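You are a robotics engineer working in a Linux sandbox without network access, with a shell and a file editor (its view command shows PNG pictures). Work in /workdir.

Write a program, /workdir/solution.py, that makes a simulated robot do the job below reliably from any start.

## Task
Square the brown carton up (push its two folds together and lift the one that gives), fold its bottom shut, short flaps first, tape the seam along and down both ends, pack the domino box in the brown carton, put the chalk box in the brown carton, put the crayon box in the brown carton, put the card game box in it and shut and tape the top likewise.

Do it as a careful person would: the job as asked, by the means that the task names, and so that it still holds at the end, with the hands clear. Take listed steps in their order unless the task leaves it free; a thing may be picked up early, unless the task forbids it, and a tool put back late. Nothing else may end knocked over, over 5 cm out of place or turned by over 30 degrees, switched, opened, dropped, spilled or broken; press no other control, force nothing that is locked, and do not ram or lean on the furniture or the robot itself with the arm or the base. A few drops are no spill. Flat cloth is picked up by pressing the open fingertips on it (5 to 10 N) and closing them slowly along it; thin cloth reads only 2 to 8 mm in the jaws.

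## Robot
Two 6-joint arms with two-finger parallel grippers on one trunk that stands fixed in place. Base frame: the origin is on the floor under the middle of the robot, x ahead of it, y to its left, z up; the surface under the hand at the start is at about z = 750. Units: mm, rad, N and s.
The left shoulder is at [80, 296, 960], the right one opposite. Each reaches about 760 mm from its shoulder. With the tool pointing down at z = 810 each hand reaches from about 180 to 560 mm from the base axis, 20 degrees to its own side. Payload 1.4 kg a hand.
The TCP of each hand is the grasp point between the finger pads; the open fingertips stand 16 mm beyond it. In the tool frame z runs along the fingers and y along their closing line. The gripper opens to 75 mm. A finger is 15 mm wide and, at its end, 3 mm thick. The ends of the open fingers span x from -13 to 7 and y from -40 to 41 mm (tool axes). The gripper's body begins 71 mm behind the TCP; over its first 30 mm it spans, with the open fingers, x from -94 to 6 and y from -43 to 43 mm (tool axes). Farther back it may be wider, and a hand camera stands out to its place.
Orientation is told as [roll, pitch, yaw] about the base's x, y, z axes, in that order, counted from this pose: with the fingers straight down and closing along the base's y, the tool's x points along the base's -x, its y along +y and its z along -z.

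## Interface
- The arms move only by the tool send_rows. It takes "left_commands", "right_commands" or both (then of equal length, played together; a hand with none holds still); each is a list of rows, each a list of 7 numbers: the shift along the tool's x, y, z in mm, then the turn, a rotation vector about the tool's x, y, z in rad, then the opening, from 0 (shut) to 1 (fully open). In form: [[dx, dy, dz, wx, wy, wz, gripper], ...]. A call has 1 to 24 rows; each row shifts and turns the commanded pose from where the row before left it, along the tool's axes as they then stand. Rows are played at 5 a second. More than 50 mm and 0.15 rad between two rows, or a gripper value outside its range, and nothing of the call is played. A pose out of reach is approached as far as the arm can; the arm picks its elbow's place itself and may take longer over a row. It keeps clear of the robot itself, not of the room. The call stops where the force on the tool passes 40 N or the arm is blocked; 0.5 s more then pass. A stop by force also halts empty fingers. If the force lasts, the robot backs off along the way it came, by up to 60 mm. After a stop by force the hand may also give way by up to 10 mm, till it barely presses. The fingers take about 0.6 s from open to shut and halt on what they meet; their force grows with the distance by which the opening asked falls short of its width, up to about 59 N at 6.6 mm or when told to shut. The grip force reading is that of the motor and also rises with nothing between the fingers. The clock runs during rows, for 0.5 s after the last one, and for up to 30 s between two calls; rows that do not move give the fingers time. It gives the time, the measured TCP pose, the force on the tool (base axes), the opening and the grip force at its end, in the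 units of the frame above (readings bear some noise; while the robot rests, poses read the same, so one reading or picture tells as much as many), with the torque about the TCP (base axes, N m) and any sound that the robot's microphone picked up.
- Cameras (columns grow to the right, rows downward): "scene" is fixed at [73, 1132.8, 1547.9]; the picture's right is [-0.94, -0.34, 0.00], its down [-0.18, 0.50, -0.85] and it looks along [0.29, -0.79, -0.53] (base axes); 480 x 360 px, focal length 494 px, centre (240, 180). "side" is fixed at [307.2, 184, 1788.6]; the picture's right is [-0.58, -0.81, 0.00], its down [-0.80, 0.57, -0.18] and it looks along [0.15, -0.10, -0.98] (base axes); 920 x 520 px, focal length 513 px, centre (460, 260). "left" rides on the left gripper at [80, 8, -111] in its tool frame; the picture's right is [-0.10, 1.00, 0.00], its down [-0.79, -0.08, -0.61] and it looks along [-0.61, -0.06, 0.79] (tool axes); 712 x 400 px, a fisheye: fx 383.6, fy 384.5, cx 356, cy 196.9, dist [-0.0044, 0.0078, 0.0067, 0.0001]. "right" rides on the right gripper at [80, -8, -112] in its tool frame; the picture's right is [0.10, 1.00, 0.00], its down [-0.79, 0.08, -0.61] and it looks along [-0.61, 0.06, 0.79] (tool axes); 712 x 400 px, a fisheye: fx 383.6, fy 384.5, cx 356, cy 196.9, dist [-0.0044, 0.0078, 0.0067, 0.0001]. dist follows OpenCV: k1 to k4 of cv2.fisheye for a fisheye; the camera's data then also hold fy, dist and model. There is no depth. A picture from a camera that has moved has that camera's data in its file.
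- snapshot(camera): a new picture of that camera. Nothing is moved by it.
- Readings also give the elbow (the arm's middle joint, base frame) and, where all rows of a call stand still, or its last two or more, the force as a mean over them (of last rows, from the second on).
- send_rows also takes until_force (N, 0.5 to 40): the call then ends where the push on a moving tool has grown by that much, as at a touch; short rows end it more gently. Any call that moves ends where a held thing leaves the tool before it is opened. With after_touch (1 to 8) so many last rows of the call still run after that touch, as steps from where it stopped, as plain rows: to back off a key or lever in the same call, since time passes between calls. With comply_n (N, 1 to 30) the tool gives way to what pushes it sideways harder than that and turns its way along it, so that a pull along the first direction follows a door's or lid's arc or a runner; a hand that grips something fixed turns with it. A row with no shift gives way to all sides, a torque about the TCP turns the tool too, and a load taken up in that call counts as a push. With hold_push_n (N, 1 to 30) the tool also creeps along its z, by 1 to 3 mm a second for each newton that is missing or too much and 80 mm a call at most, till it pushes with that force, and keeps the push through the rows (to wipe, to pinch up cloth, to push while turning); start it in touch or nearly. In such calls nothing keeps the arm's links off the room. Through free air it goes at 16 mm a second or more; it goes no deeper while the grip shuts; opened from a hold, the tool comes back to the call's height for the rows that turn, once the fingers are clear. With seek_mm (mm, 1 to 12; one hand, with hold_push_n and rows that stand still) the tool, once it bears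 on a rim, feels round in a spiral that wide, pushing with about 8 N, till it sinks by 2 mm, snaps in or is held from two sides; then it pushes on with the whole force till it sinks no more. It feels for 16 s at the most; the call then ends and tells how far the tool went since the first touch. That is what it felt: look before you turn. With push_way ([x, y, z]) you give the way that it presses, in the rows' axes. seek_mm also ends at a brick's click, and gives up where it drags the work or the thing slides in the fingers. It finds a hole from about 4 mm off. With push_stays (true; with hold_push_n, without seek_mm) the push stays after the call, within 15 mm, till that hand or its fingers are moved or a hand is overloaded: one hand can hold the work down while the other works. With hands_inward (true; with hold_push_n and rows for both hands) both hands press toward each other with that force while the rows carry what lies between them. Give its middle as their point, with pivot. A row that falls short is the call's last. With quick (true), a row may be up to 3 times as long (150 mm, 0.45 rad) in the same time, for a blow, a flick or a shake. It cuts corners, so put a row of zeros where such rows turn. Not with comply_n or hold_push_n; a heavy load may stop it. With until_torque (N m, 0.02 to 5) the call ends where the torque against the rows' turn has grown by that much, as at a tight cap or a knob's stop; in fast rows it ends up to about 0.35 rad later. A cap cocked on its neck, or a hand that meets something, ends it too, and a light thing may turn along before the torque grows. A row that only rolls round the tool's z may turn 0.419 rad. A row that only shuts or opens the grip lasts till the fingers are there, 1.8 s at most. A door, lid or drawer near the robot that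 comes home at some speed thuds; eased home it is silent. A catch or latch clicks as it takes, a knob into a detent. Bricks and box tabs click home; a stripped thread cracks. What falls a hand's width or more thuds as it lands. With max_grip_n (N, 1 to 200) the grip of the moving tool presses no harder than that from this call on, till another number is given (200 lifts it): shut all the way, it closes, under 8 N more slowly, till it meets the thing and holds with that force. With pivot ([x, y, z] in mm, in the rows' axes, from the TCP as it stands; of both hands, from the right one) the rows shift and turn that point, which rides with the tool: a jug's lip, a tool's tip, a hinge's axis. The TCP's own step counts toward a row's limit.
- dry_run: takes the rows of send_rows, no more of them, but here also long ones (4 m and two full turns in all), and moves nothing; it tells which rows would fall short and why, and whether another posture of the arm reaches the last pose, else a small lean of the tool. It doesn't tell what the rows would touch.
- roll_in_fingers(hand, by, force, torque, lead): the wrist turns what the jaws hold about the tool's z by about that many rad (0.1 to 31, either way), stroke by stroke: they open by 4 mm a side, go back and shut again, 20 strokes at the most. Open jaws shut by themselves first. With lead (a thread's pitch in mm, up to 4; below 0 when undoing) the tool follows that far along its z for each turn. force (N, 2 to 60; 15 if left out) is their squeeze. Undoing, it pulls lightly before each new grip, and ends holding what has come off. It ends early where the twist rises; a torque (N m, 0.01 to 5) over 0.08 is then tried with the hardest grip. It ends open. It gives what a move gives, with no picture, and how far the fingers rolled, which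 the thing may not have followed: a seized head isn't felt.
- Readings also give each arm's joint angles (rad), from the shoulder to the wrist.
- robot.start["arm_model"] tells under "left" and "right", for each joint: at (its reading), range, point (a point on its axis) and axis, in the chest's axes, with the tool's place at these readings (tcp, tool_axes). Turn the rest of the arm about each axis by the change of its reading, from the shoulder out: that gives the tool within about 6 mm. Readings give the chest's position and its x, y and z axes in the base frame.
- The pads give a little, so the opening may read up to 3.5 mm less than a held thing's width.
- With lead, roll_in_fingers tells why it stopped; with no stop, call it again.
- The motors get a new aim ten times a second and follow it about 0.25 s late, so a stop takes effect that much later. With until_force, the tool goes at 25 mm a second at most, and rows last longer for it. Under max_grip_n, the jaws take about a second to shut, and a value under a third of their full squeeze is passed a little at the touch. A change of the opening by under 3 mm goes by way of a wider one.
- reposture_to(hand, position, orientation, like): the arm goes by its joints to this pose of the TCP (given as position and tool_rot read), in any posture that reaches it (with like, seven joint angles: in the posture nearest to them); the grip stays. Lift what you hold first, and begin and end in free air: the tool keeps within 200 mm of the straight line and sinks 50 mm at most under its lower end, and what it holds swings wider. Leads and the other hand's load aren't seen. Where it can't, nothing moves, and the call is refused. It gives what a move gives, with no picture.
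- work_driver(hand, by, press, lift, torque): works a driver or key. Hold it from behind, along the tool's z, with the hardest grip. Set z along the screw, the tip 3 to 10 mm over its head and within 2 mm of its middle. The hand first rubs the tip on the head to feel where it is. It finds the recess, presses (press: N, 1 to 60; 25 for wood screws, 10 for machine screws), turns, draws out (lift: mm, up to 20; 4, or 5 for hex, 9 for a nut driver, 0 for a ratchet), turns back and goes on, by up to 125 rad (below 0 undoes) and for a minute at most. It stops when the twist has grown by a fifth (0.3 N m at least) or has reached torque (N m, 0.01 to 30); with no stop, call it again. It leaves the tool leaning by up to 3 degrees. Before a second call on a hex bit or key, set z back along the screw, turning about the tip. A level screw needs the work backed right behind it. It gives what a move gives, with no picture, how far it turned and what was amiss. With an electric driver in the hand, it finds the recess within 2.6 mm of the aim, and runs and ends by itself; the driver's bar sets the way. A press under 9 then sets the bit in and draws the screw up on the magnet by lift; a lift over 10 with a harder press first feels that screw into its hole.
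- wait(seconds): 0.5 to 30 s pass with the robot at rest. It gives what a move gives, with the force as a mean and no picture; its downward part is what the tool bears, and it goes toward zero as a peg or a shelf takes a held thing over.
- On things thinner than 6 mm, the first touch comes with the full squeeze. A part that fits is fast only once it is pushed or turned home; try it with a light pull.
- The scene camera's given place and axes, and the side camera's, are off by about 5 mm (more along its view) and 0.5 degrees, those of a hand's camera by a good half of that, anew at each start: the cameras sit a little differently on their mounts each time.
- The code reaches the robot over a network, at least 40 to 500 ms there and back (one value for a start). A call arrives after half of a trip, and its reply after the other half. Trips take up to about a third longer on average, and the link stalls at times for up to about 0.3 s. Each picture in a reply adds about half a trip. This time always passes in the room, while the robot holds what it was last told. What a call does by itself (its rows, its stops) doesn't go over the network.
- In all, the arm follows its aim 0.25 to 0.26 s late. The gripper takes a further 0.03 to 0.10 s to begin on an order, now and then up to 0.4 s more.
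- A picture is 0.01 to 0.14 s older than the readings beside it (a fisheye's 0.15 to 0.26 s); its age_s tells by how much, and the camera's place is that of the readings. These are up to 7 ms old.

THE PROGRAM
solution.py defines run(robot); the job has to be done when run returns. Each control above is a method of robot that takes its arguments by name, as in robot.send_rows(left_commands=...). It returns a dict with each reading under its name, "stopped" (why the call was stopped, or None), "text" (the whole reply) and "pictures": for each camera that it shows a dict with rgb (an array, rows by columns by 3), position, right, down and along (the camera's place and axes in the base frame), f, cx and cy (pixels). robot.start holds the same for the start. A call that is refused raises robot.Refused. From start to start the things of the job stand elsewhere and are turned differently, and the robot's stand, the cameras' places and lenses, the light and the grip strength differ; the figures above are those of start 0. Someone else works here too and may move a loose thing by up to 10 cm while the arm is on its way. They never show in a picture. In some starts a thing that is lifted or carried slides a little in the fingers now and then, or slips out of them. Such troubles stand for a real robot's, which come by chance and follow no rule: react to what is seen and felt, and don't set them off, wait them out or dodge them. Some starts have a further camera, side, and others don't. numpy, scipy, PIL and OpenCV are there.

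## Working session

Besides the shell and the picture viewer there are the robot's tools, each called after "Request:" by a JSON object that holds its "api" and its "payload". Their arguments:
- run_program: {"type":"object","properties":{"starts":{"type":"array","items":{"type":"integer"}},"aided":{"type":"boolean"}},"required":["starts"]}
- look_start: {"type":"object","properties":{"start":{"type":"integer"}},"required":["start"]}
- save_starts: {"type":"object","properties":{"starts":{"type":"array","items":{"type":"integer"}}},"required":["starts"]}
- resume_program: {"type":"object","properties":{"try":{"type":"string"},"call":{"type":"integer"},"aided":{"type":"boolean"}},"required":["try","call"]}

Start 0 reads:
clock: 0.0
left_position: [319.2, 233.1, 970.9]
left_tool_rot: [0.004, 0.0, -0.002]
left_wrist_force: [-0.3, 0.5, 0.7]
left_moment: [0.01, 0.0, -0.02]
left_gripper_width: 75.0
left_finger_force: 0.2
left_joint angles: [0.218, 0.147, 0.0, 1.703, 1.292, 1.574, 0.218]
left_elbow: [117.5, 288.0, 1218.7]
right_position: [272.3, -4.7, 970.6]
right_tool_rot: [0.004, 0.005, 0.001]
right_wrist_force: [0.0, 0.2, 0.5]
right_moment: [-0.01, -0.02, 0.0]
right_gripper_width: 74.9
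right_finger_force: 0.1
right_joint angles: [0.853, 0.471, 0.0, 1.279, 1.393, 1.564, 0.852]
right_elbow: [150.5, -192.3, 1196.0]
chest position: [0.1, 0.0, 960.0]
chest axes: [[1.0, -0.0002, 0.0], [0.0002, 1.0, 0.0], [0.0, 0.0, 1.0]]
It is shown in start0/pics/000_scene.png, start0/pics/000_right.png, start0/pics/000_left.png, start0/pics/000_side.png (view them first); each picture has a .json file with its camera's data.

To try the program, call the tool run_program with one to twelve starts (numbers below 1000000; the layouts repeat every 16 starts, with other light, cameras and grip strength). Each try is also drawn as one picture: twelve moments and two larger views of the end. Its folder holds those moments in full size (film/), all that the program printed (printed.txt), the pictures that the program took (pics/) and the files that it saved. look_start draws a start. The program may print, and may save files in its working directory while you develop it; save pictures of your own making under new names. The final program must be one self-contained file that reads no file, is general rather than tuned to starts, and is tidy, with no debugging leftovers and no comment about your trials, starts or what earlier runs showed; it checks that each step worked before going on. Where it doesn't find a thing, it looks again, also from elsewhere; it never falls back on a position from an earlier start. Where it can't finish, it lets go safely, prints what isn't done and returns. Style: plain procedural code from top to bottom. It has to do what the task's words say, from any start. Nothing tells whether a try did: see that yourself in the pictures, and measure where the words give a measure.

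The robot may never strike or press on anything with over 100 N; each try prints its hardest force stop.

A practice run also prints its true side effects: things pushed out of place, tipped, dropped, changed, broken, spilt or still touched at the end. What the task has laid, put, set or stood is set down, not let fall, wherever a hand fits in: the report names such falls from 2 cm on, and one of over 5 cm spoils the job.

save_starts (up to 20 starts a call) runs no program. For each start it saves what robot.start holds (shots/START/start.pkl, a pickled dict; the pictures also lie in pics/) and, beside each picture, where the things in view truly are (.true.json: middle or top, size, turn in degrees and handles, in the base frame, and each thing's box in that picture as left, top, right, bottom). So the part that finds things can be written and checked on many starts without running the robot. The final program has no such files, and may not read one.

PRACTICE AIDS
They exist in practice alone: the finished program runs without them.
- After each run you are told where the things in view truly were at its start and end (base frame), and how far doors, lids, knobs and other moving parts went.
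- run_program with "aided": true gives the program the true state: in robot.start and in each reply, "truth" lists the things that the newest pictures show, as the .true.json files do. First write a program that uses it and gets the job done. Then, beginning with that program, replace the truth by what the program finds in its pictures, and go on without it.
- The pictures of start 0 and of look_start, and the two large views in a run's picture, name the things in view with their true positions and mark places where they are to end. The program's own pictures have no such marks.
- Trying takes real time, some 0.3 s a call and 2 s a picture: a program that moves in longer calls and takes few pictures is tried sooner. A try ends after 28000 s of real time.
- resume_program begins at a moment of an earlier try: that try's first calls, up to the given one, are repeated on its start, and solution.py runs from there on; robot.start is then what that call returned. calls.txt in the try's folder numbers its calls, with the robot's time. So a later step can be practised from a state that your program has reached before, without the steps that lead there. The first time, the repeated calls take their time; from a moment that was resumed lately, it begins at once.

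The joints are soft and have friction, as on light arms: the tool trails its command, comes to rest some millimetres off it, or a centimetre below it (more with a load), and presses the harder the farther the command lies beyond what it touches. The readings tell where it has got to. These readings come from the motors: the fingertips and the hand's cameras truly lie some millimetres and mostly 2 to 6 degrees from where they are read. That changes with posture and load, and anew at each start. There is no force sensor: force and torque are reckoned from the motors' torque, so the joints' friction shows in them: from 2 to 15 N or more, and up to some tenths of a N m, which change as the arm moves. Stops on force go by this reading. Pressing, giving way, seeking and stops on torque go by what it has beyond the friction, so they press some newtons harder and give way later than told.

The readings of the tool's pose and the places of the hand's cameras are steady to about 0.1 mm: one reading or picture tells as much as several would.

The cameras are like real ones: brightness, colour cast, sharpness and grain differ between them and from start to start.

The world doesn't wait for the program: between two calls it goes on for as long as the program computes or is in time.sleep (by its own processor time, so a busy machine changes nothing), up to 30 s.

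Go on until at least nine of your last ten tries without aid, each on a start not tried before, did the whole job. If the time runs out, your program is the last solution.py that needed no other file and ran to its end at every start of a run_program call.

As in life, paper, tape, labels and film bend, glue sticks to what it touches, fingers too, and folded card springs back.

```bash
cd /workdir; ls -laR . | head -50; for f in start0/pics/*.json; do echo $f; cat $f; echo; done; nproc; free -g; python3 -V; pip list 2>/dev/null
```

```text
.:
total 16
drwxr-xr-x  4 agent agent 4096 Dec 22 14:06 .
drwxr-xr-x 22 root  root  4096 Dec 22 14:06 ..
drwxr-xr-x  2 agent agent 4096 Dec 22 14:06 pics
drwxr-xr-x  3 agent agent 4096 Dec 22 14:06 start0

./pics:
total 8
drwxr-xr-x 2 agent agent 4096 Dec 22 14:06 .
drwxr-xr-x 4 agent agent 4096 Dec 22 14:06 ..

./start0:
total 12
drwxr-xr-x 3 agent agent 4096 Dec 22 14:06 .
drwxr-xr-x 4 agent agent 4096 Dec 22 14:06 ..
drwxr-xr-x 2 agent agent 4096 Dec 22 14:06 pics

./start0/pics:
total 1736
drwxr-xr-x 2 agent agent   4096 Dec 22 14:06 .
drwxr-xr-x 3 agent agent   4096 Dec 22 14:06 ..
-rw-r--r-- 1 agent agent    273 Jan  1  1970 000_left.json
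-rw-r--r-- 1 agent agent 366166 Jan  1  1970 000_left.png
-rw-r--r-- 1 agent agent    270 Jan  1  1970 000_right.json
-rw-r--r-- 1 agent agent 339987 Jan  1  1970 000_right.png
-rw-r--r-- 1 agent agent    196 Jan  1  1970 000_scene.json
-rw-r--r-- 1 agent agent 299092 Jan  1  1970 000_scene.png
-rw-r--r-- 1 agent agent    194 Jan  1  1970 000_side.json
-rw-r--r-- 1 agent agent 735758 Jan  1  1970 000_side.png
start0/pics/000_left.json
{"position": [239.8, 240.7, 1082.7], "right": [0.0988, 0.9951, 0.0051], "down": [0.7872, -0.0813, 0.6113], "along": [0.6086, -0.0564, -0.7914], "f": 383.6, "cx": 356.0, "cy": 196.9, "fy": 384.5, "dist": [-0.0044, 0.0078, 0.0067, 0.0001], "model": "fisheye", "age_s": 0.234}
start0/pics/000_right.json
{"position": [193.5, -13.1, 1083.0], "right": [-0.0995, 0.995, 0.006], "down": [0.7908, 0.0754, 0.6075], "along": [0.6039, 0.0653, -0.7944], "f": 383.6, "cx": 356.0, "cy": 196.9, "fy": 384.5, "dist": [-0.0044, 0.0078, 0.0067, 0.0001], "model": "fisheye", "age_s": 0.167}
start0/pics/000_scene.json
{"position": [73.0, 1132.8, 1547.9], "right": [-0.9402, -0.3405, 0.0], "down": [-0.1818, 0.5021, -0.8455], "along": [0.2879, -0.7949, -0.534], "f": 494.5, "cx": 240.0, "cy": 180.0, "age_s": 0.111}
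start0/pics/000_side.json
{"position": [307.2, 184.0, 1788.6], "right": [-0.5831, -0.8124, 0.0], "down": [-0.7992, 0.5735, -0.18], "along": [0.1462, -0.105, -0.9837], "f": 513.0, "cx": 460.0, "cy": 260.0, "age_s": 0.102}
2
               total        used        free      shared  buff/cache   available
Mem:               3           0           3           0           0           3
Swap:              0           0           0
Python 3.13.15
```

View /workdir/start0/pics/000_scene.png

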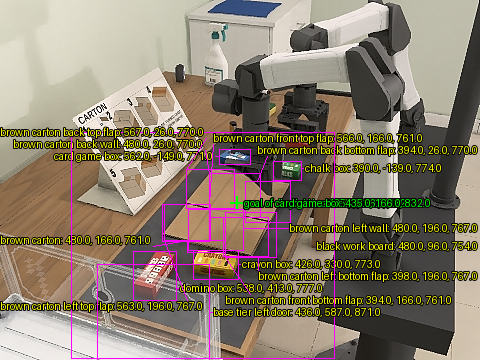

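View /workdir/start0/pics/000_side.png

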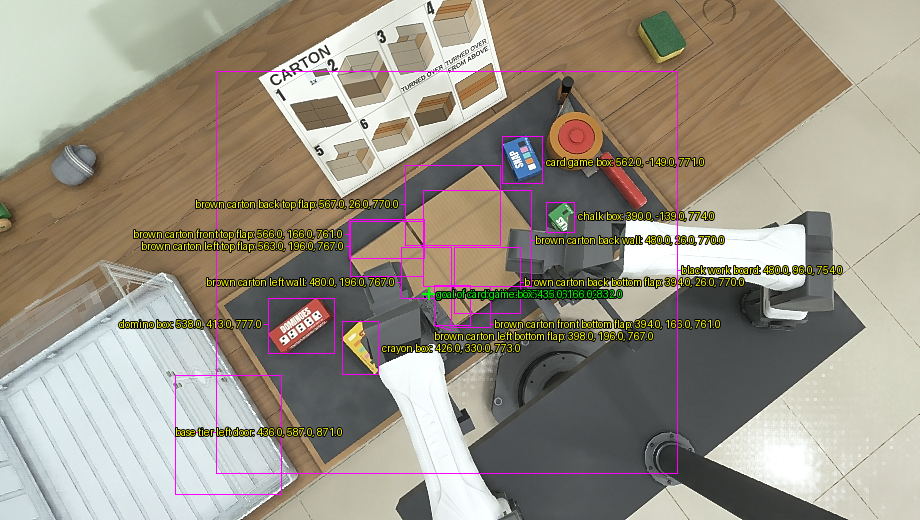

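View /workdir/start0/pics/000_left.png

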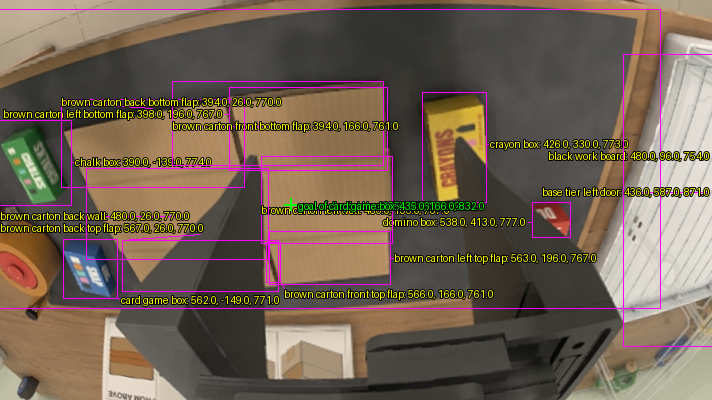

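View /workdir/start0/pics/000_right.png

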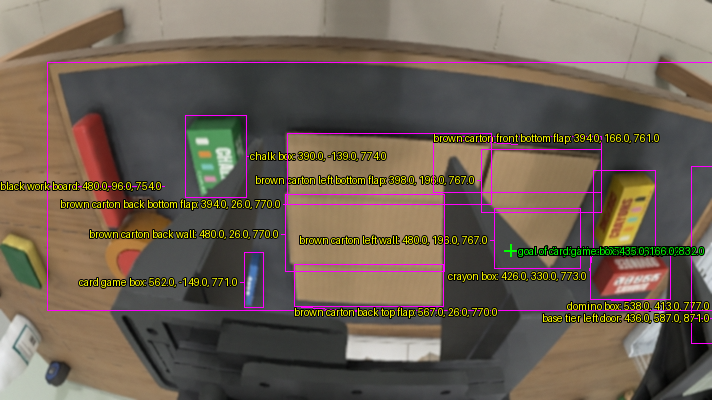

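Request:
{"api": "save_starts", "payload": {"starts": [0,1,2,3,4,5,6,7,8,9,10,11,12,13,14,15]}}

```text
shots/0: start.pkl, pics/000_scene.true.json, pics/000_right.true.json, pics/000_left.true.json, pics/000_side.true.json
shots/1: start.pkl, pics/000_scene.true.json, pics/000_right.true.json, pics/000_left.true.json, pics/000_side.true.json
shots/2: start.pkl, pics/000_scene.true.json, pics/000_right.true.json, pics/000_left.true.json, pics/000_side.true.json
shots/3: start.pkl, pics/000_scene.true.json, pics/000_right.true.json, pics/000_left.true.json, pics/000_side.true.json
shots/4: start.pkl, pics/000_scene.true.json, pics/000_right.true.json, pics/000_left.true.json, pics/000_side.true.json
shots/5: start.pkl, pics/000_scene.true.json, pics/000_right.true.json, pics/000_left.true.json, pics/000_side.true.json
shots/6: start.pkl, pics/000_scene.true.json, pics/000_right.true.json, pics/000_left.true.json, pics/000_side.true.json
shots/7: start.pkl, pics/000_scene.true.json, pics/000_right.true.json, pics/000_left.true.json, pics/000_side.true.json
shots/8: start.pkl, pics/000_scene.true.json, pics/000_right.true.json, pics/000_left.true.json, pics/000_side.true.json
shots/9: start.pkl, pics/000_scene.true.json, pics/000_right.true.json, pics/000_left.true.json, pics/000_side.true.json
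shots/10: start.pkl, pics/000_scene.true.json, pics/000_right.true.json, pics/000_left.true.json, pics/000_side.true.json
shots/11: start.pkl, pics/000_scene.true.json, pics/000_right.true.json, pics/000_left.true.json, pics/000_side.true.json
shots/12: start.pkl, pics/000_scene.true.json, pics/000_right.true.json, pics/000_left.true.json, pics/000_side.true.json
shots/13: start.pkl, pics/000_scene.true.json, pics/000_right.true.json, pics/000_left.true.json, pics/000_side.true.json
shots/14: start.pkl, pics/000_scene.true.json, pics/000_right.true.json, pics/000_left.true.json, pics/000_side.true.json
shots/15: start.pkl, pics/000_scene.true.json, pics/000_right.true.json, pics/000_left.true.json, pics/000_side.true.json
```

```bash
cd /workdir; ls -R shots | head -40; python3 -c "
import numpy, scipy, cv2, PIL
print(numpy.__version__, scipy.__version__, cv2.__version__, PIL.__version__)"; python3 -c "import matplotlib; print(matplotlib.__version__)"; python3 -c "import mujoco"; which gcc g++ cc
```

```text
shots:
0
1
10
11
12
13
14
15
2
3
4
5
6
7
8
9

shots/0:
pics
start.pkl

shots/0/pics:
000_left.json
000_left.png
000_left.true.json
000_right.json
000_right.png
000_right.true.json
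000_scene.json
000_scene.png
000_scene.true.json
000_side.json
000_side.png
000_side.true.json

shots/1:
pics
start.pkl

2.3.5 1.16.1 4.12.0 12.3.0Traceback (most recent call last):
  File "<string>", line 1, in <module>
    import matplotlib; print(matplotlib.__version__)
    ^^^^^^^^^^^^^^^^^
ModuleNotFoundError: No module named 'matplotlib'
which: no gcc in (/usr/local/sbin:/usr/local/bin:/usr/sbin:/usr/bin:/sbin:/bin)
which: no g++ in (/usr/local/sbin:/usr/local/bin:/usr/sbin:/usr/bin:/sbin:/bin)
which: no cc in (/usr/local/sbin:/usr/local/bin:/usr/sbin:/usr/bin:/sbin:/bin)
```

```bash
cd /workdir; python3 -c "
import pickle, json, numpy as np
d=pickle.load(open('shots/0/start.pkl','rb'))
for k,v in d.items():
    if k=='pictures':
        for c,p in v.items(): print(c,{a:(b if a!='rgb' else b.shape) for a,b in p.items()})
    else: print(k,':',v)
"; cat shots/0/pics/000_side.true.json
```

```text
stopped : None
text : clock: 0.0
left_position: [319.2, 233.1, 970.9]
left_tool_rot: [0.004, 0.0, -0.002]
left_wrist_force: [-0.3, 0.5, 0.7]
left_moment: [0.01, 0.0, -0.02]
left_gripper_width: 75.0
left_finger_force: 0.2
left_joint angles: [0.218, 0.147, 0.0, 1.703, 1.292, 1.574, 0.218]
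left_elbow: [117.5, 288.0, 1218.7]
right_position: [272.3, -4.7, 970.6]
right_tool_rot: [0.004, 0.005, 0.001]
right_wrist_force: [0.0, 0.2, 0.5]
right_moment: [-0.01, -0.02, 0.0]
right_gripper_width: 74.9
right_finger_force: 0.1
right_joint angles: [0.853, 0.471, 0.0, 1.279, 1.393, 1.564, 0.852]
right_elbow: [150.5, -192.3, 1196.0]
chest position: [0.1, 0.0, 960.0]
chest axes: [[1.0, -0.0002, 0.0], [0.0002, 1.0, 0.0], [0.0, 0.0, 1.0]]
clock : 0.0
left_position : [319.2, 233.1, 970.9]
left_tool_rot : [0.004, 0.0, -0.002]
left_wrist_force : [-0.3, 0.5, 0.7]
left_moment : [0.01, 0.0, -0.02]
left_gripper_width : 75.0
left_finger_force : 0.2
left_joint angles : [0.218, 0.147, 0.0, 1.703, 1.292, 1.574, 0.218]
left_elbow : [117.5, 288.0, 1218.7]
right_position : [272.3, -4.7, 970.6]
right_tool_rot : [0.004, 0.005, 0.001]
right_wrist_force : [0.0, 0.2, 0.5]
right_moment : [-0.01, -0.02, 0.0]
right_gripper_width : 74.9
right_finger_force : 0.1
right_joint angles : [0.853, 0.471, 0.0, 1.279, 1.393, 1.564, 0.852]
right_elbow : [150.5, -192.3, 1196.0]
chest position : [0.1, 0.0, 960.0]
chest axes : [[1.0, -0.0002, 0.0], [0.0002, 1.0, 0.0], [0.0, 0.0, 1.0]]
scene {'position': array([  73. , 1132.8, 1547.9]), 'right': array([-0.9402, -0.3405,  0.    ]), 'down': array([-0.1818,  0.5021, -0.8455]), 'along': array([ 0.2879, -0.7949, -0.534 ]), 'f': 494.5, 'cx': 240.0, 'cy': 180.0, 'age_s': 0.111, 'rgb': (360, 480, 3)}
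right {'position': array([ 193.5,  -13.1, 1083. ]), 'right': array([-0.0995,  0.995 ,  0.006 ]), 'down': array([0.7908, 0.0754, 0.6075]), 'along': array([ 0.6039,  0.0653, -0.7944]), 'f': 383.6, 'cx': 356.0, 'cy': 196.9, 'fy': 384.5, 'dist': array([-0.0044,  0.0078,  0.0067,  0.0001]), 'model': 'fisheye', 'age_s': 0.167, 'rgb': (400, 712, 3)}
left {'position': array([ 239.8,  240.7, 1082.7]), 'right': array([0.0988, 0.9951, 0.0051]), 'down': array([ 0.7872, -0.0813,  0.6113]), 'along': array([ 0.6086, -0.0564, -0.7914]), 'f': 383.6, 'cx': 356.0, 'cy': 196.9, 'fy': 384.5, 'dist': array([-0.0044,  0.0078,  0.0067,  0.0001]), 'model': 'fisheye', 'age_s': 0.234, 'rgb': (400, 712, 3)}
side {'position': array([ 307.2,  184. , 1788.6]), 'right': array([-0.5831, -0.8124,  0.    ]), 'down': array([-0.7992,  0.5735, -0.18  ]), 'along': array([ 0.1462, -0.105 , -0.9837]), 'f': 513.0, 'cx': 460.0, 'cy': 260.0, 'age_s': 0.102, 'rgb': (520, 920, 3)}
arm_model : {'left': {'at': [0.21869, 0.14661, 0.0, 1.70344, 1.29207, 1.57429, 0.21764], 'range': [[-2.58309, 3.01942], [-1.53589, 2.05949], [0.0, 0.0], [0.03491, 3.05433], [-1.53589, 1.53589], [0.03491, 3.10669], [-2.05949, 2.05949]], 'point': [[60.0, 300.0, -40.9], [79.5, 295.6, 0.0], [79.5, 295.6, 0.0], [117.2, 287.3, 261.2], [363.2, 232.6, 251.3], [401.7, 224.0, 177.3], [363.2, 232.7, 142.0]], 'axis': [[0.0, 0.0, -1.0], [0.217, 0.9762, 0.0], [0.0, 0.0, 0.0], [0.217, 0.9762, 0.0], [0.217, 0.9762, 0.0], [0.9762, -0.217, -0.0006], [-0.0002, -0.0035, 1.0]], 'slides': [False, False, False, False, False, False, False], 'tcp': [319.2, 233.2, 11.0], 'tool_axes': [[-1.0, 0.001, -0.0002], [0.001, 1.0, 0.0035], [0.0002, 0.0035, -1.0]]}, 'right': {'at': [0.85382, 0.47037, 0.0, 1.27933, 1.39295, 1.56382, 0.8512], 'range': [[-2.58309, 3.01942], [-1.53589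, 2.05949], [0.0, 0.0], [0.03491, 3.05433], [-1.53589, 1.53589], [0.03491, 3.10669], [-2.05949, 2.05949]], 'point': [[60.0, -300.0, -40.9], [73.1, -284.9, 0.0], [73.1, -284.9, 0.0], [151.8, -194.7, 235.3], [317.2, -4.9, 250.7], [343.1, 24.8, 176.7], [316.9, -4.9, 141.4]], 'axis': [[0.0, 0.0, 1.0], [-0.7538, 0.6571, 0.0], [0.0, 0.0, 0.0], [-0.7538, 0.6571, 0.0], [-0.7538, 0.6571, 0.0], [-0.6571, -0.7538, 0.0012], [-0.006, 0.0037, -1.0]], 'slides': [False, False, False, False, False, False, False], 'tcp': [272.2, -4.5, 10.7], 'tool_axes': [[-1.0, -0.0027, 0.006], [-0.0027, 1.0, 0.0037], [-0.006, 0.0037, -1.0]]}}
{"time_s": 0.0, "things": [{"name": "brown carton", "centre": [480.0, 166.0, 761.0], "size": [200.0, 101.0, 4.0], "yaw": -90.0, "tilt": 0, "foot_top_z": [759.0, 762.0]}, {"name": "domino box", "centre": [538.0, 413.0, 777.0], "size": [115.0, 46.0, 36.0], "yaw": -88.0, "tilt": 0, "foot_top_z": [759.0, 795.0], "box": [268, 298, 334, 353]}, {"name": "brown carton inside", "top": [435.0, 166.0, 832.0], "size": [188.0, 128.0], "yaw": -90.0}, {"name": "chalk box", "centre": [390.0, -139.0, 774.0], "size": [85.0, 45.0, 30.0], "yaw": 2.0, "tilt": 0, "foot_top_z": [759.0, 789.0], "box": [546, 202, 574, 232]}, {"name": "crayon box", "centre": [426.0, 330.0, 773.0], "size": [95.0, 50.0, 28.0], "yaw": -171.0, "tilt": 0, "foot_top_z": [759.0, 787.0], "box": [342, 321, 378, 374]}, {"name": "card game box", "centre": [562.0, -149.0, 771.0], "size": [82.0, 54.0, 24.0], "yaw": -14.0, "tilt": 0, "foot_top_z": [759.0, 783.0], "box": [502, 136, 542, 183]}, {"name": "brown carton left bottom flap", "centre": [398.0, 196.0, 767.0], "handles": [[370.0, 174.0, 768.0]], "moves": "turns", "axis": [0.0, -1.0, 0.03], "pivot": [433.0, 196.0, 767.0], "now": 0.0, "shut_open": [90.0, 0.0], "box":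 [434, 285, 470, 325]}, {"name": "brown carton front bottom flap", "centre": [394.0, 166.0, 761.0], "handles": [[366.0, 198.0, 761.0]], "moves": "turns", "axis": [0.0, 1.0, 0.0], "pivot": [429.0, 166.0, 761.0], "now": 0.0, "shut_open": [90.0, 0.0], "box": [451, 286, 490, 327]}, {"name": "brown carton back bottom flap", "centre": [394.0, 26.0, 770.0], "handles": [[367.0, -6.0, 770.0]], "moves": "turns", "axis": [0.0, -1.0, 0.0], "pivot": [430.0, 26.0, 770.0], "now": 0.0, "shut_open": [90.0, 0.0], "box": [454, 247, 520, 313]}, {"name": "brown carton left wall", "centre": [480.0, 196.0, 767.0], "moves": "turns", "axis": [-1.0, 0.0, 0.0], "pivot": [480.0, 126.0, 768.0], "now": 2.0, "shut_open": [90.0, 0.0], "box": [401, 247, 451, 298]}, {"name": "brown carton back wall", "centre": [480.0, 26.0, 770.0], "moves": "turns", "axis": [-1.0, 0.0, 0.0], "pivot": [480.0, -74.0, 768.0], "now": 178.0, "shut_open": [90.0, 0.0], "box": [423, 190, 531, 286]}, {"name": "black work board", "centre": [480.0, 96.0, 754.0], "size": [880.0, 400.0, 9.0], "yaw": -90.0, "tilt": 0, "foot_top_z": [750.0, 759.0], "box": [216, 71, 677, 473]}, {"name": "brown carton left top flap", "centre": [563.0, 196.0, 767.0], "handles": [[590.0, 196.0, 767.0]], "moves": "turns", "axis": [0.0, 1.0, -0.03], "pivot": [527.0, 196.0, 767.0], "now": 0.0, "shut_open": [90.0, 0.0], "box": [350, 221, 423, 276]}, {"name": "brown carton front top flap", "centre": [566.0, 166.0, 761.0], "handles": [[594.0, 166.0, 761.0]], "moves": "turns", "axis": [0.0, -1.0, 0.0], "pivot": [531.0, 166.0, 761.0], "now": 0.0, "shut_open": [90.0, 0.0], "box": [349, 219, 424, 258]}, {"name": "brown carton back top flap", "centre": [567.0, 26.0, 770.0], "handles": [[594.0, 26.0, 770.0]], "moves": "turns", "axis": [0.0, 1.0, 0.0], "pivot": [531.0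, 26.0, 770.0], "now": 0.0, "shut_open": [90.0, 0.0], "box": [405, 165, 500, 245]}, {"name": "base tier left door", "centre": [436.0, 587.0, 871.0], "handles": [[529.0, 585.0, 871.0]], "moves": "turns", "axis": [0.0, 0.0, -1.0], "pivot": [332.0, 587.0, 790.0], "now": 0.0, "shut_open": [0.0, 150.0], "box": [175, 375, 281, 494]}]}
```

```bash
cd /workdir; mkdir -p v; python3 -c "
from PIL import Image
im=Image.open('shots/0/pics/000_side.png'); im.crop((240,0,540,210)).resize((1500,1050),Image.LANCZOS).save('v/a.png')
im.crop((480,50,700,250)).resize((1100,1000),Image.LANCZOS).save('v/b.png')
im=Image.open('shots/0/pics/000_scene.png'); im.resize((1440,1080),Image.LANCZOS).save('v/c.png')
"
python3 - <<'E'
import json,pickle
for s in range(16):
    d=pickle.load(open(f'/workdir/shots/{s}/start.pkl','rb'))
    T={}
    for c in ['side','scene','left','right']:
        for t in json.load(open(f'/workdir/shots/{s}/pics/000_{c}.true.json'))['things']: T[t['name']]=t
    print(s,d['left_position'],d['right_position'],d['chest position'],[ (c,d['pictures'][c]['position'].tolist(),d['pictures'][c]['rgb'].shape,d['pictures'][c]['f']) for c in ('side','scene')])
    for n,t in T.items():
        if 'flap' in n or 'wall' in n: continue
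        print('   ',n,t.get('centre',t.get('top')),t.get('size'),t.get('yaw'))
E
```

```text
0 [319.2, 233.1, 970.9] [272.3, -4.7, 970.6] [0.1, 0.0, 960.0] [('side', [307.2, 184.0, 1788.6], (520, 920, 3), 513.0), ('scene', [73.0, 1132.8, 1547.9], (360, 480, 3), 494.5)]
    brown carton [480.0, 166.0, 761.0] [200.0, 101.0, 4.0] -90.0
    domino box [538.0, 413.0, 777.0] [115.0, 46.0, 36.0] -88.0
    brown carton inside [435.0, 166.0, 832.0] [188.0, 128.0] -90.0
    chalk box [390.0, -139.0, 774.0] [85.0, 45.0, 30.0] 2.0
    crayon box [426.0, 330.0, 773.0] [95.0, 50.0, 28.0] -171.0
    card game box [562.0, -149.0, 771.0] [82.0, 54.0, 24.0] -14.0
    black work board [480.0, 96.0, 754.0] [880.0, 400.0, 9.0] -90.0
    base tier left door [436.0, 587.0, 871.0] None None
1 [256.5, 91.8, 1021.7] [344.6, -193.8, 970.9] [0.2, -0.1, 960.0] [('side', [-23.9, 42.2, 2081.5], (520, 920, 3), 714.3), ('scene', [-46.0, -689.3, 1340.5], (360, 480, 3), 411.9)]
    domino box [510.0, 218.0, 777.0] [115.0, 46.0, 36.0] 137.0
    brown carton inside [345.0, -20.0, 832.0] [188.0, 128.0] -90.0
    chalk box [345.0, -323.0, 774.0] [85.0, 45.0, 30.0] 108.0
    crayon box [341.0, 237.0, 773.0] [95.0, 50.0, 28.0] -31.0
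    card game box [497.0, -297.0, 771.0] [82.0, 54.0, 24.0] -7.0
    black work board [390.0, -90.0, 754.0] [880.0, 400.0, 9.0] -90.0
2 [238.0, 490.7, 1021.8] [282.6, -434.3, 968.8] [-0.1, 0.1, 960.0] [('side', [202.4, -105.4, 1847.6], (520, 920, 3), 455.5), ('scene', [365.4, 715.6, 1594.9], (360, 480, 3), 402.9)]
    brown carton [490.0, 80.0, 761.0] [200.0, 101.0, 4.0] -90.0
    domino box [629.0, 297.0, 777.0] [115.0, 46.0, 36.0] 171.0
    brown carton inside [445.0, 80.0, 832.0] [188.0, 128.0] -90.0
    chalk box [423.0, -220.0, 774.0] [85.0, 45.0, 30.0] 179.0
    crayon box [482.0, 348.0, 773.0] [95.0, 50.0, 28.0] 139.0
    card game box [535.0, -225.0, 771.0] [82.0, 54.0, 24.0] 5.0
    base tier left snap bead [312.0, 688.0, 967.0] None None
    base tier left door [436.0, 487.0, 871.0] None None
    base tier left side panel [310.0, 688.0, 872.0] None None
    red tape gun [499.0, -350.0, 788.0] [307.0, 125.0, 58.0] 0.0
    base tier door frame [545.0, 487.0, 846.0] None None
    base tier right door [654.0, 487.0, 871.0] None None
3 [331.4, 209.9, 970.5] [267.9, -49.5, 971.0] [-0.1, -0.0, 959.9] [('side', [606.5, 47.0, 1806.3], (520, 920, 3), 577.6), ('scene', [299.2, -646.7, 1494.1], (360, 480, 3), 406.6)]
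    brown carton [440.0, 80.0, 761.0] [200.0, 101.0, 4.0] -90.0
    domino box [585.0, 321.0, 777.0] [115.0, 46.0, 36.0] -88.0
    brown carton inside [395.0, 80.0, 832.0] [188.0, 128.0] -90.0
    chalk box [302.0, -210.0, 774.0] [85.0, 45.0, 30.0] -137.0
    crayon box [411.0, 298.0, 773.0] [95.0, 50.0, 28.0] -72.0
    card game box [509.0, -221.0, 771.0] [82.0, 54.0, 24.0] -80.0
    black work board [440.0, 10.0, 754.0] [880.0, 400.0, 9.0] -90.0
    base tier left door [395.0, 485.0, 871.0] None None
4 [274.6, 285.3, 971.5] [271.9, -15.7, 971.0] [-0.1, -0.0, 960.1] [('side', [140.4, 55.7, 1766.5], (520, 920, 3), 518.5), ('scene', [247.3, 881.2, 1331.4], (360, 480, 3), 494.5)]
    brown carton [390.0, 180.0, 761.0] [200.0, 101.0, 4.0] -90.0
    domino box [539.0, 381.0, 777.0] [115.0, 46.0, 36.0] -23.0
    brown carton inside [345.0, 180.0, 832.0] [188.0, 128.0] -90.0
    chalk box [247.0, -127.0, 774.0] [85.0, 45.0, 30.0] -58.0
    crayon box [348.0, 376.0, 773.0] [95.0, 50.0, 28.0] -96.0
    card game box [550.0, 43.0, 771.0] [82.0, 54.0, 24.0] -99.0
    black work board [390.0, 110.0, 754.0] [880.0, 400.0, 9.0] -90.0
    red tape gun [398.0, -250.0, 788.0] [307.0, 125.0, 58.0] 0.0
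5 [345.6, 190.4, 971.4] [286.1, -430.4, 1000.0] [0.1, 0.2, 959.8] [('side', [-71.8, -145.4, 2088.9], (520, 920, 3), 714.3), ('scene', [288.6, -610.5, 1607.0], (360, 480, 3), 452.4)]
    brown carton [390.0, 80.0, 761.0] [200.0, 101.0, 4.0] -90.0
    domino box [474.0, 288.0, 777.0] [115.0, 46.0, 36.0] 108.0
    brown carton inside [345.0, 80.0, 832.0] [188.0, 128.0] -90.0
    chalk box [397.0, -232.0, 774.0] [85.0, 45.0, 30.0] 91.0
    crayon box [268.0, 286.0, 773.0] [95.0, 50.0, 28.0] 16.0
    card game box [501.0, -226.0, 771.0] [82.0, 54.0, 24.0] 34.0
    red tape gun [398.0, -350.0, 788.0] [307.0, 125.0, 58.0] 0.0
    black work board [390.0, 10.0, 754.0] [880.0, 400.0, 9.0] -90.0
    base tier left door [356.0, 481.0, 871.0] None None
    base tier front snap bead [465.0, 487.0, 967.0] None None
6 [335.8, 206.9, 971.8] [271.9, -29.1, 1000.0] [0.0, -0.0, 960.2] [('side', [249.6, 129.2, 1799.0], (520, 920, 3), 585.6), ('scene', [340.7, -560.1, 1495.3], (360, 480, 3), 402.4)]
    domino box [574.0, 377.0, 777.0] [115.0, 46.0, 36.0] -128.0
    brown carton inside [447.0, 108.0, 832.0] [188.0, 128.0] -84.0
    chalk box [327.0, -137.0, 774.0] [85.0, 45.0, 30.0] 112.0
    crayon box [377.0, 282.0, 773.0] [95.0, 50.0, 28.0] -128.0
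    card game box [535.0, -175.0, 771.0] [82.0, 54.0, 24.0] 5.0
    black work board [490.0, 60.0, 754.0] [880.0, 400.0, 9.0] -90.0
    base tier left door [436.0, 537.0, 871.0] None None
7 [327.5, 218.4, 972.4] [305.1, -132.2, 971.6] [-0.1, -0.1, 960.0] [('side', [254.0, -93.8, 1777.6], (520, 920, 3), 584.9), ('scene', [883.8, -209.4, 1577.8], (360, 480, 3), 362.9)]
    brown carton [331.0, 82.0, 761.0] [200.0, 101.0, 4.0] -96.0
    domino box [533.0, 178.0, 777.0] [115.0, 46.0, 36.0] 82.0
    brown carton inside [287.0, 86.0, 832.0] [188.0, 128.0] -96.0
    chalk box [288.0, -311.0, 774.0] [85.0, 45.0, 30.0] -109.0
    crayon box [433.0, 246.0, 773.0] [95.0, 50.0, 28.0] 30.0
    card game box [495.0, -323.0, 771.0] [82.0, 54.0, 24.0] -69.0
    base tier left door [336.0, 387.0, 871.0] None None
    base tier front snap bead [445.0, 389.0, 967.0] None None
    black work board [390.0, -90.0, 754.0] [880.0, 400.0, 9.0] -90.0
    base tier door frame [445.0, 387.0, 846.0] None None
8 [345.4, 193.6, 971.1] [263.8, -69.2, 971.6] [0.0, -0.1, 960.0] [('side', [-116.4, 182.8, 2091.3], (520, 920, 3), 714.3), ('scene', [214.2, 817.0, 1417.2], (360, 480, 3), 457.5)]
    brown carton [390.0, 80.0, 761.0] [200.0, 101.0, 4.0] -90.0
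    domino box [477.0, 357.0, 777.0] [115.0, 46.0, 36.0] -48.0
    brown carton inside [345.0, 80.0, 832.0] [188.0, 128.0] -90.0
    chalk box [300.0, -225.0, 774.0] [85.0, 45.0, 30.0] 2.0
    crayon box [249.0, 251.0, 773.0] [95.0, 50.0, 28.0] -47.0
    card game box [537.0, -224.0, 771.0] [82.0, 54.0, 24.0] -66.0
    black work board [390.0, 10.0, 754.0] [880.0, 400.0, 9.0] -90.0
    base tier left door [342.0, 490.0, 871.0] None None
9 [346.7, 190.6, 970.4] [268.0, -52.7, 970.6] [-0.0, 0.0, 960.1] [('side', [158.2, 246.4, 1768.4], (520, 920, 3), 520.8), ('scene', [168.3, -786.9, 1807.0], (360, 480, 3), 494.5)]
    domino box [513.0, 315.0, 777.0] [115.0, 46.0, 36.0] -111.0
    brown carton inside [345.0, 80.0, 832.0] [188.0, 128.0] -90.0
    chalk box [235.0, -83.0, 774.0] [85.0, 45.0, 30.0] -96.0
    crayon box [234.0, 249.0, 773.0] [95.0, 50.0, 28.0] 110.0
    card game box [515.0, -232.0, 771.0] [82.0, 54.0, 24.0] 25.0
    black work board [390.0, 10.0, 754.0] [880.0, 400.0, 9.0] -90.0
    base tier left door [358.0, 484.0, 871.0] None None
10 [289.4, 166.1, 1023.5] [278.4, -443.4, 969.7] [0.1, -0.0, 960.1] [('side', [537.1, -103.4, 1813.9], (520, 920, 3), 522.5), ('scene', [104.0, -532.5, 1661.5], (360, 480, 3), 354.8)]
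    domino box [600.0, 174.0, 777.0] [115.0, 46.0, 36.0] 98.0
    brown carton inside [395.0, 80.0, 832.0] [188.0, 128.0] -90.0
    chalk box [350.0, -225.0, 774.0] [85.0, 45.0, 30.0] 2.0
    crayon box [330.0, 230.0, 773.0] [95.0, 50.0, 28.0] 163.0
    card game box [485.0, -225.0, 771.0] [82.0, 54.0, 24.0] 5.0
    red tape gun [449.0, -350.0, 788.0] [307.0, 125.0, 58.0] 0.0
    black work board [440.0, 10.0, 754.0] [880.0, 400.0, 9.0] -90.0
    base tier left door [386.0, 487.0, 871.0] None None
11 [312.2, 241.2, 971.9] [272.9, -20.2, 970.4] [0.0, -0.1, 959.9] [('side', [136.9, 265.2, 1735.1], (520, 920, 3), 578.8), ('scene', [200.0, 872.4, 1336.8], (360, 480, 3), 461.5)]
    brown carton [490.0, 130.0, 761.0] [200.0, 101.0, 4.0] -90.0
    domino box [580.0, 341.0, 777.0] [115.0, 46.0, 36.0] 95.0
    brown carton inside [445.0, 130.0, 832.0] [188.0, 128.0] -90.0
    chalk box [337.0, 72.0, 774.0] [85.0, 45.0, 30.0] -93.0
    crayon box [380.0, 378.0, 773.0] [95.0, 50.0, 28.0] -120.0
    card game box [652.0, -99.0, 771.0] [82.0, 54.0, 24.0] -81.0
    black work board [490.0, 60.0, 754.0] [880.0, 400.0, 9.0] -90.0
    base tier left door [437.0, 527.0, 871.0] None None
12 [320.9, 95.3, 971.3] [296.6, -154.4, 1012.6] [-0.2, 0.1, 960.0] [('side', [-30.4, 148.8, 2097.8], (520, 920, 3), 714.3), ('scene', [779.7, 270.4, 1616.8], (360, 480, 3), 362.8)]
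    brown carton [390.0, -20.0, 761.0] [200.0, 101.0, 4.0] -90.0
    domino box [459.0, 255.0, 777.0] [115.0, 46.0, 36.0] -44.0
    brown carton inside [345.0, -20.0, 832.0] [188.0, 128.0] -90.0
    chalk box [249.0, -311.0, 774.0] [85.0, 45.0, 30.0] 36.0
    crayon box [334.0, 135.0, 773.0] [95.0, 50.0, 28.0] -38.0
    card game box [435.0, -325.0, 771.0] [82.0, 54.0, 24.0] 5.0
    black work board [390.0, -90.0, 754.0] [880.0, 400.0, 9.0] -90.0
    base tier left door [336.0, 387.0, 871.0] None None
13 [336.2, 208.2, 971.0] [265.4, -74.0, 1018.5] [0.2, 0.0, 960.1] [('side', [601.2, 225.6, 2096.4], (520, 920, 3), 714.3), ('scene', [43.0, -613.7, 1421.5], (360, 480, 3), 494.5)]
    brown carton [390.0, 30.0, 761.0] [200.0, 101.0, 4.0] -90.0
    domino box [472.0, 263.0, 777.0] [115.0, 46.0, 36.0] -18.0
    brown carton inside [345.0, 30.0, 832.0] [188.0, 128.0] -90.0
    chalk box [388.0, -270.0, 774.0] [85.0, 45.0, 30.0] -113.0
    crayon box [324.0, 309.0, 773.0] [95.0, 50.0, 28.0] -149.0
    card game box [510.0, -277.0, 771.0] [82.0, 54.0, 24.0] 163.0
    base tier left door [344.0, 438.0, 871.0] None None
    base tier front snap bead [453.0, 439.0, 967.0] None None
    base tier door frame [453.0, 437.0, 846.0] None None
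14 [302.5, 143.6, 971.2] [301.2, -144.9, 971.0] [0.2, 0.0, 960.1] [('side', [160.7, -86.2, 1772.7], (520, 920, 3), 487.6), ('scene', [875.1, 126.9, 1592.6], (360, 480, 3), 423.8)]
    domino box [502.0, 206.0, 777.0] [115.0, 46.0, 36.0] 116.0
    brown carton inside [345.0, 30.0, 832.0] [188.0, 128.0] -90.0
    chalk box [300.0, -275.0, 774.0] [85.0, 45.0, 30.0] 2.0
    crayon box [313.0, 296.0, 773.0] [95.0, 50.0, 28.0] -127.0
    card game box [499.0, -278.0, 771.0] [82.0, 54.0, 24.0] -105.0
    black work board [390.0, -40.0, 754.0] [880.0, 400.0, 9.0] -90.0
    base tier left door [368.0, 434.0, 871.0] None None
    red tape gun [398.0, -400.0, 788.0] [307.0, 125.0, 58.0] 0.0
15 [347.6, 189.6, 971.0] [320.1, -91.9, 970.6] [0.1, 0.0, 960.0] [('side', [15.9, 85.2, 1733.9], (520, 920, 3), 710.3), ('scene', [941.4, -132.4, 1460.0], (360, 480, 3), 396.9)]
    brown carton [390.0, 30.0, 761.0] [200.0, 101.0, 4.0] -90.0
    domino box [478.0, 226.0, 777.0] [115.0, 46.0, 36.0] -77.0
    brown carton inside [345.0, 30.0, 832.0] [188.0, 128.0] -90.0
    chalk box [213.0, -34.0, 774.0] [85.0, 45.0, 30.0] -99.0
    crayon box [359.0, 306.0, 773.0] [95.0, 50.0, 28.0] 56.0
    card game box [435.0, -275.0, 771.0] [82.0, 54.0, 24.0] 5.0
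    black work board [390.0, -40.0, 754.0] [880.0, 400.0, 9.0] -90.0
    base tier left door [336.0, 437.0, 871.0] None None
    base tier front snap bead [445.0, 439.0, 967.0] None None
```

View /workdir/v/a.png

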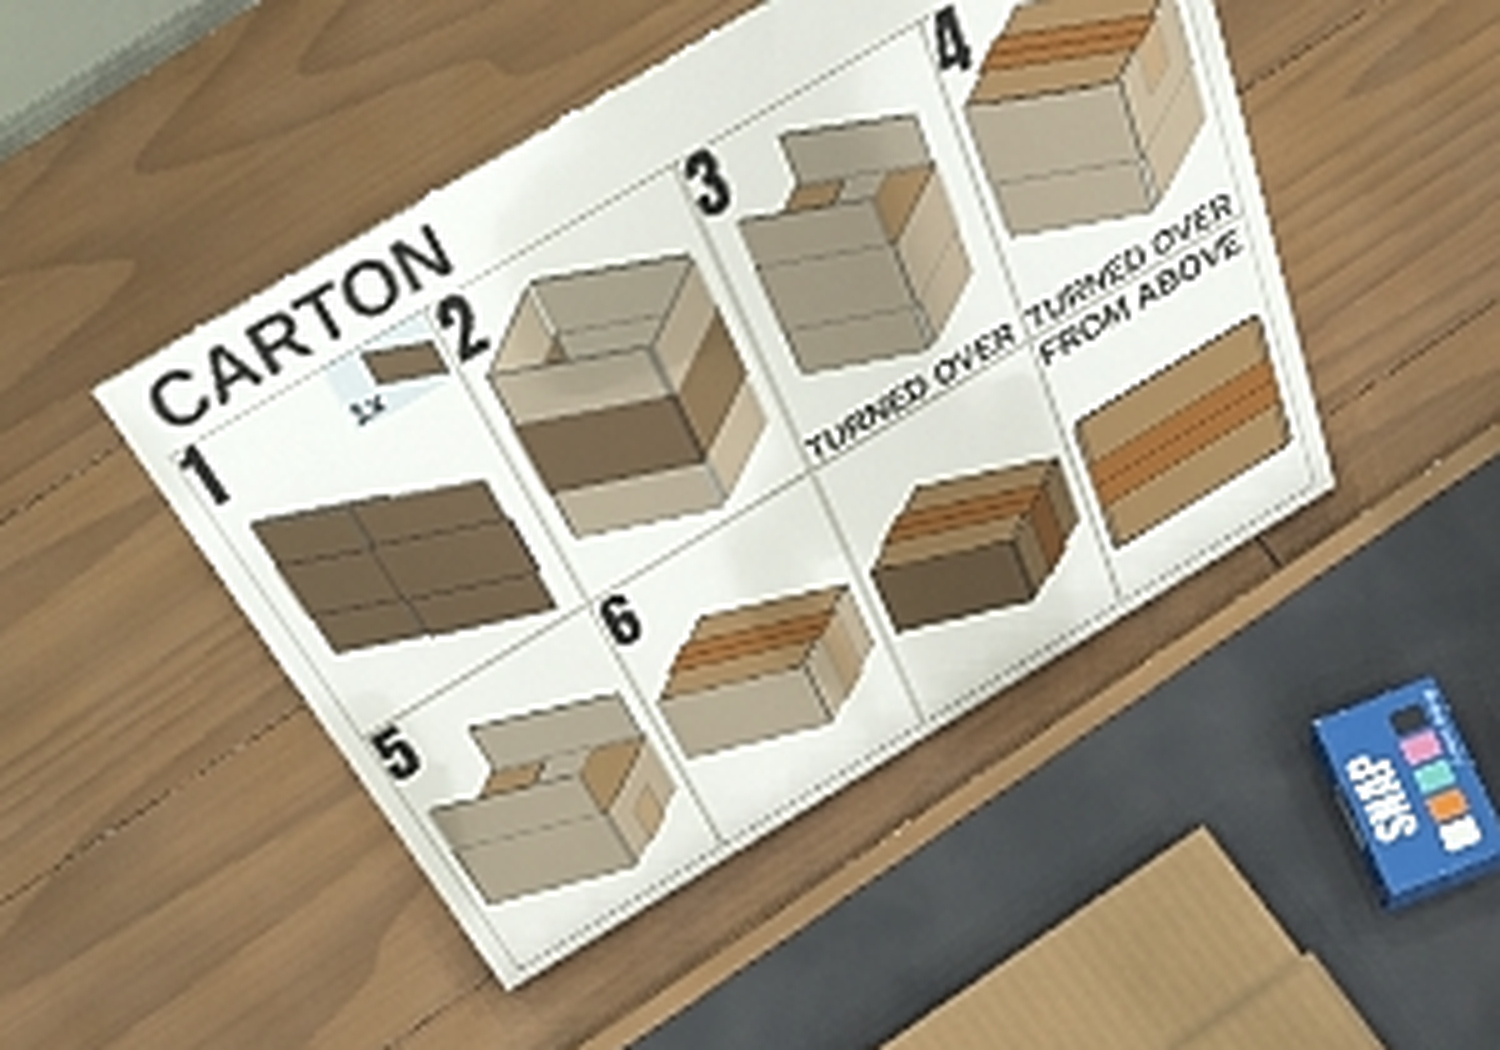

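View /workdir/v/b.png

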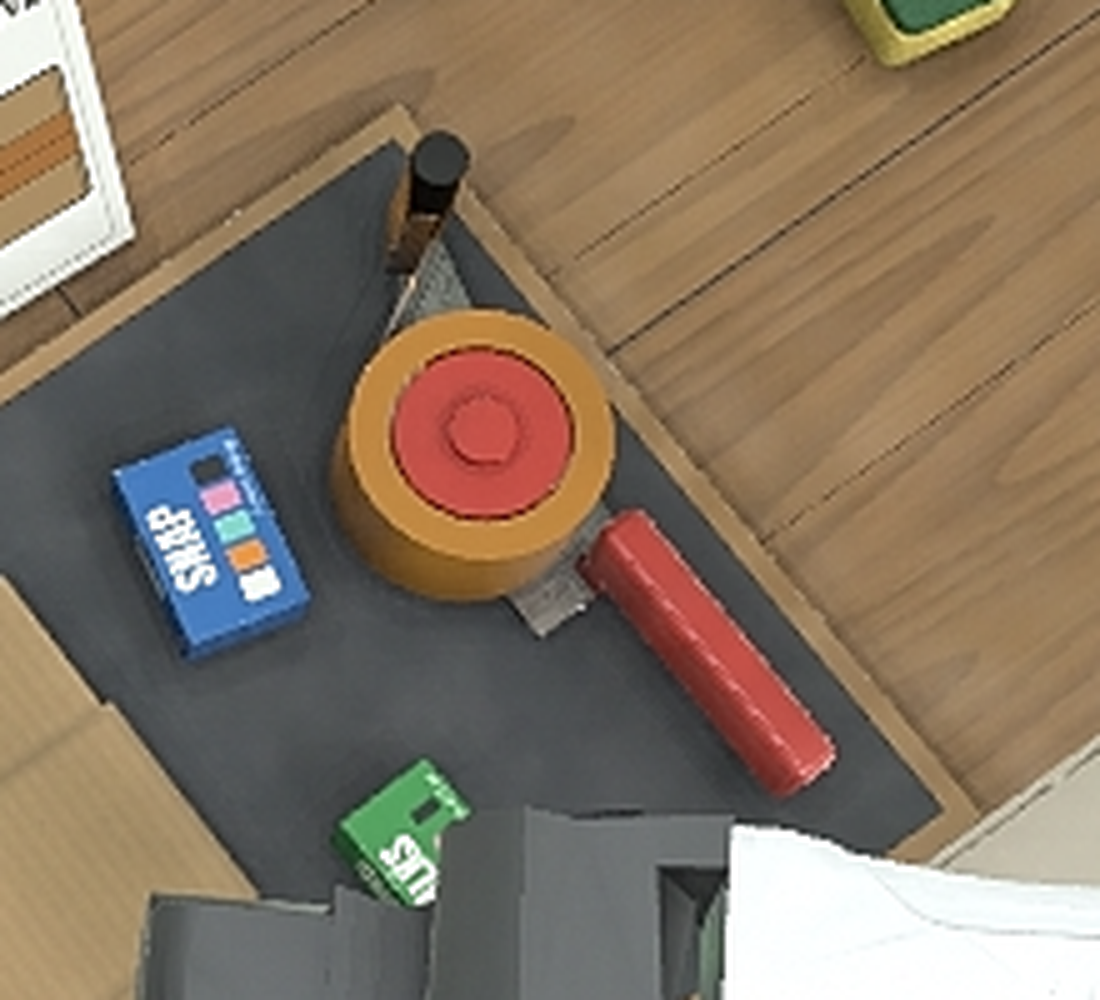

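View /workdir/v/c.png

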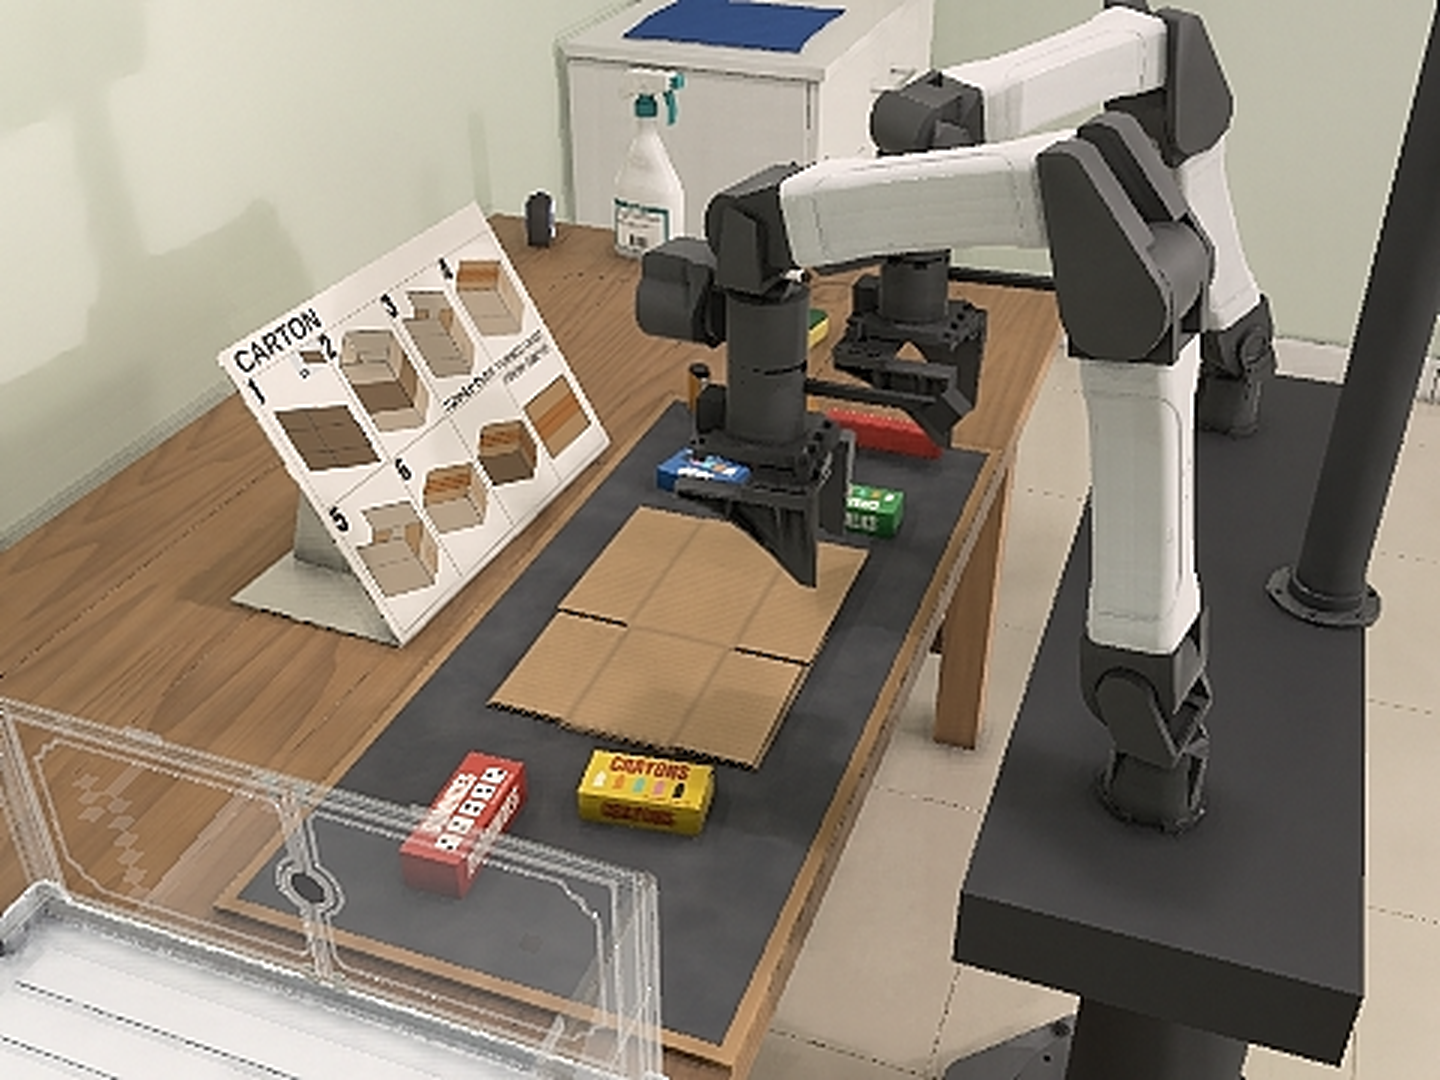

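```bash
cd /workdir; python3 -c "
from PIL import Image
for k in range(2):
    W=Image.new('RGB',(1840,2080))
    for i in range(8):
        W.paste(Image.open(f'shots/{k*8+i}/pics/000_side.png'),((i%2)*920,(i//2)*520))
    W.save(f'v/side{k}.png')
W=Image.new('RGB',(1920,1440))
for i in range(16):
    W.paste(Image.open(f'shots/{i}/pics/000_scene.png'),((i%4)*480,(i//4)*360))
W.save('v/scene.png')
"
```

```text
(no output)
```

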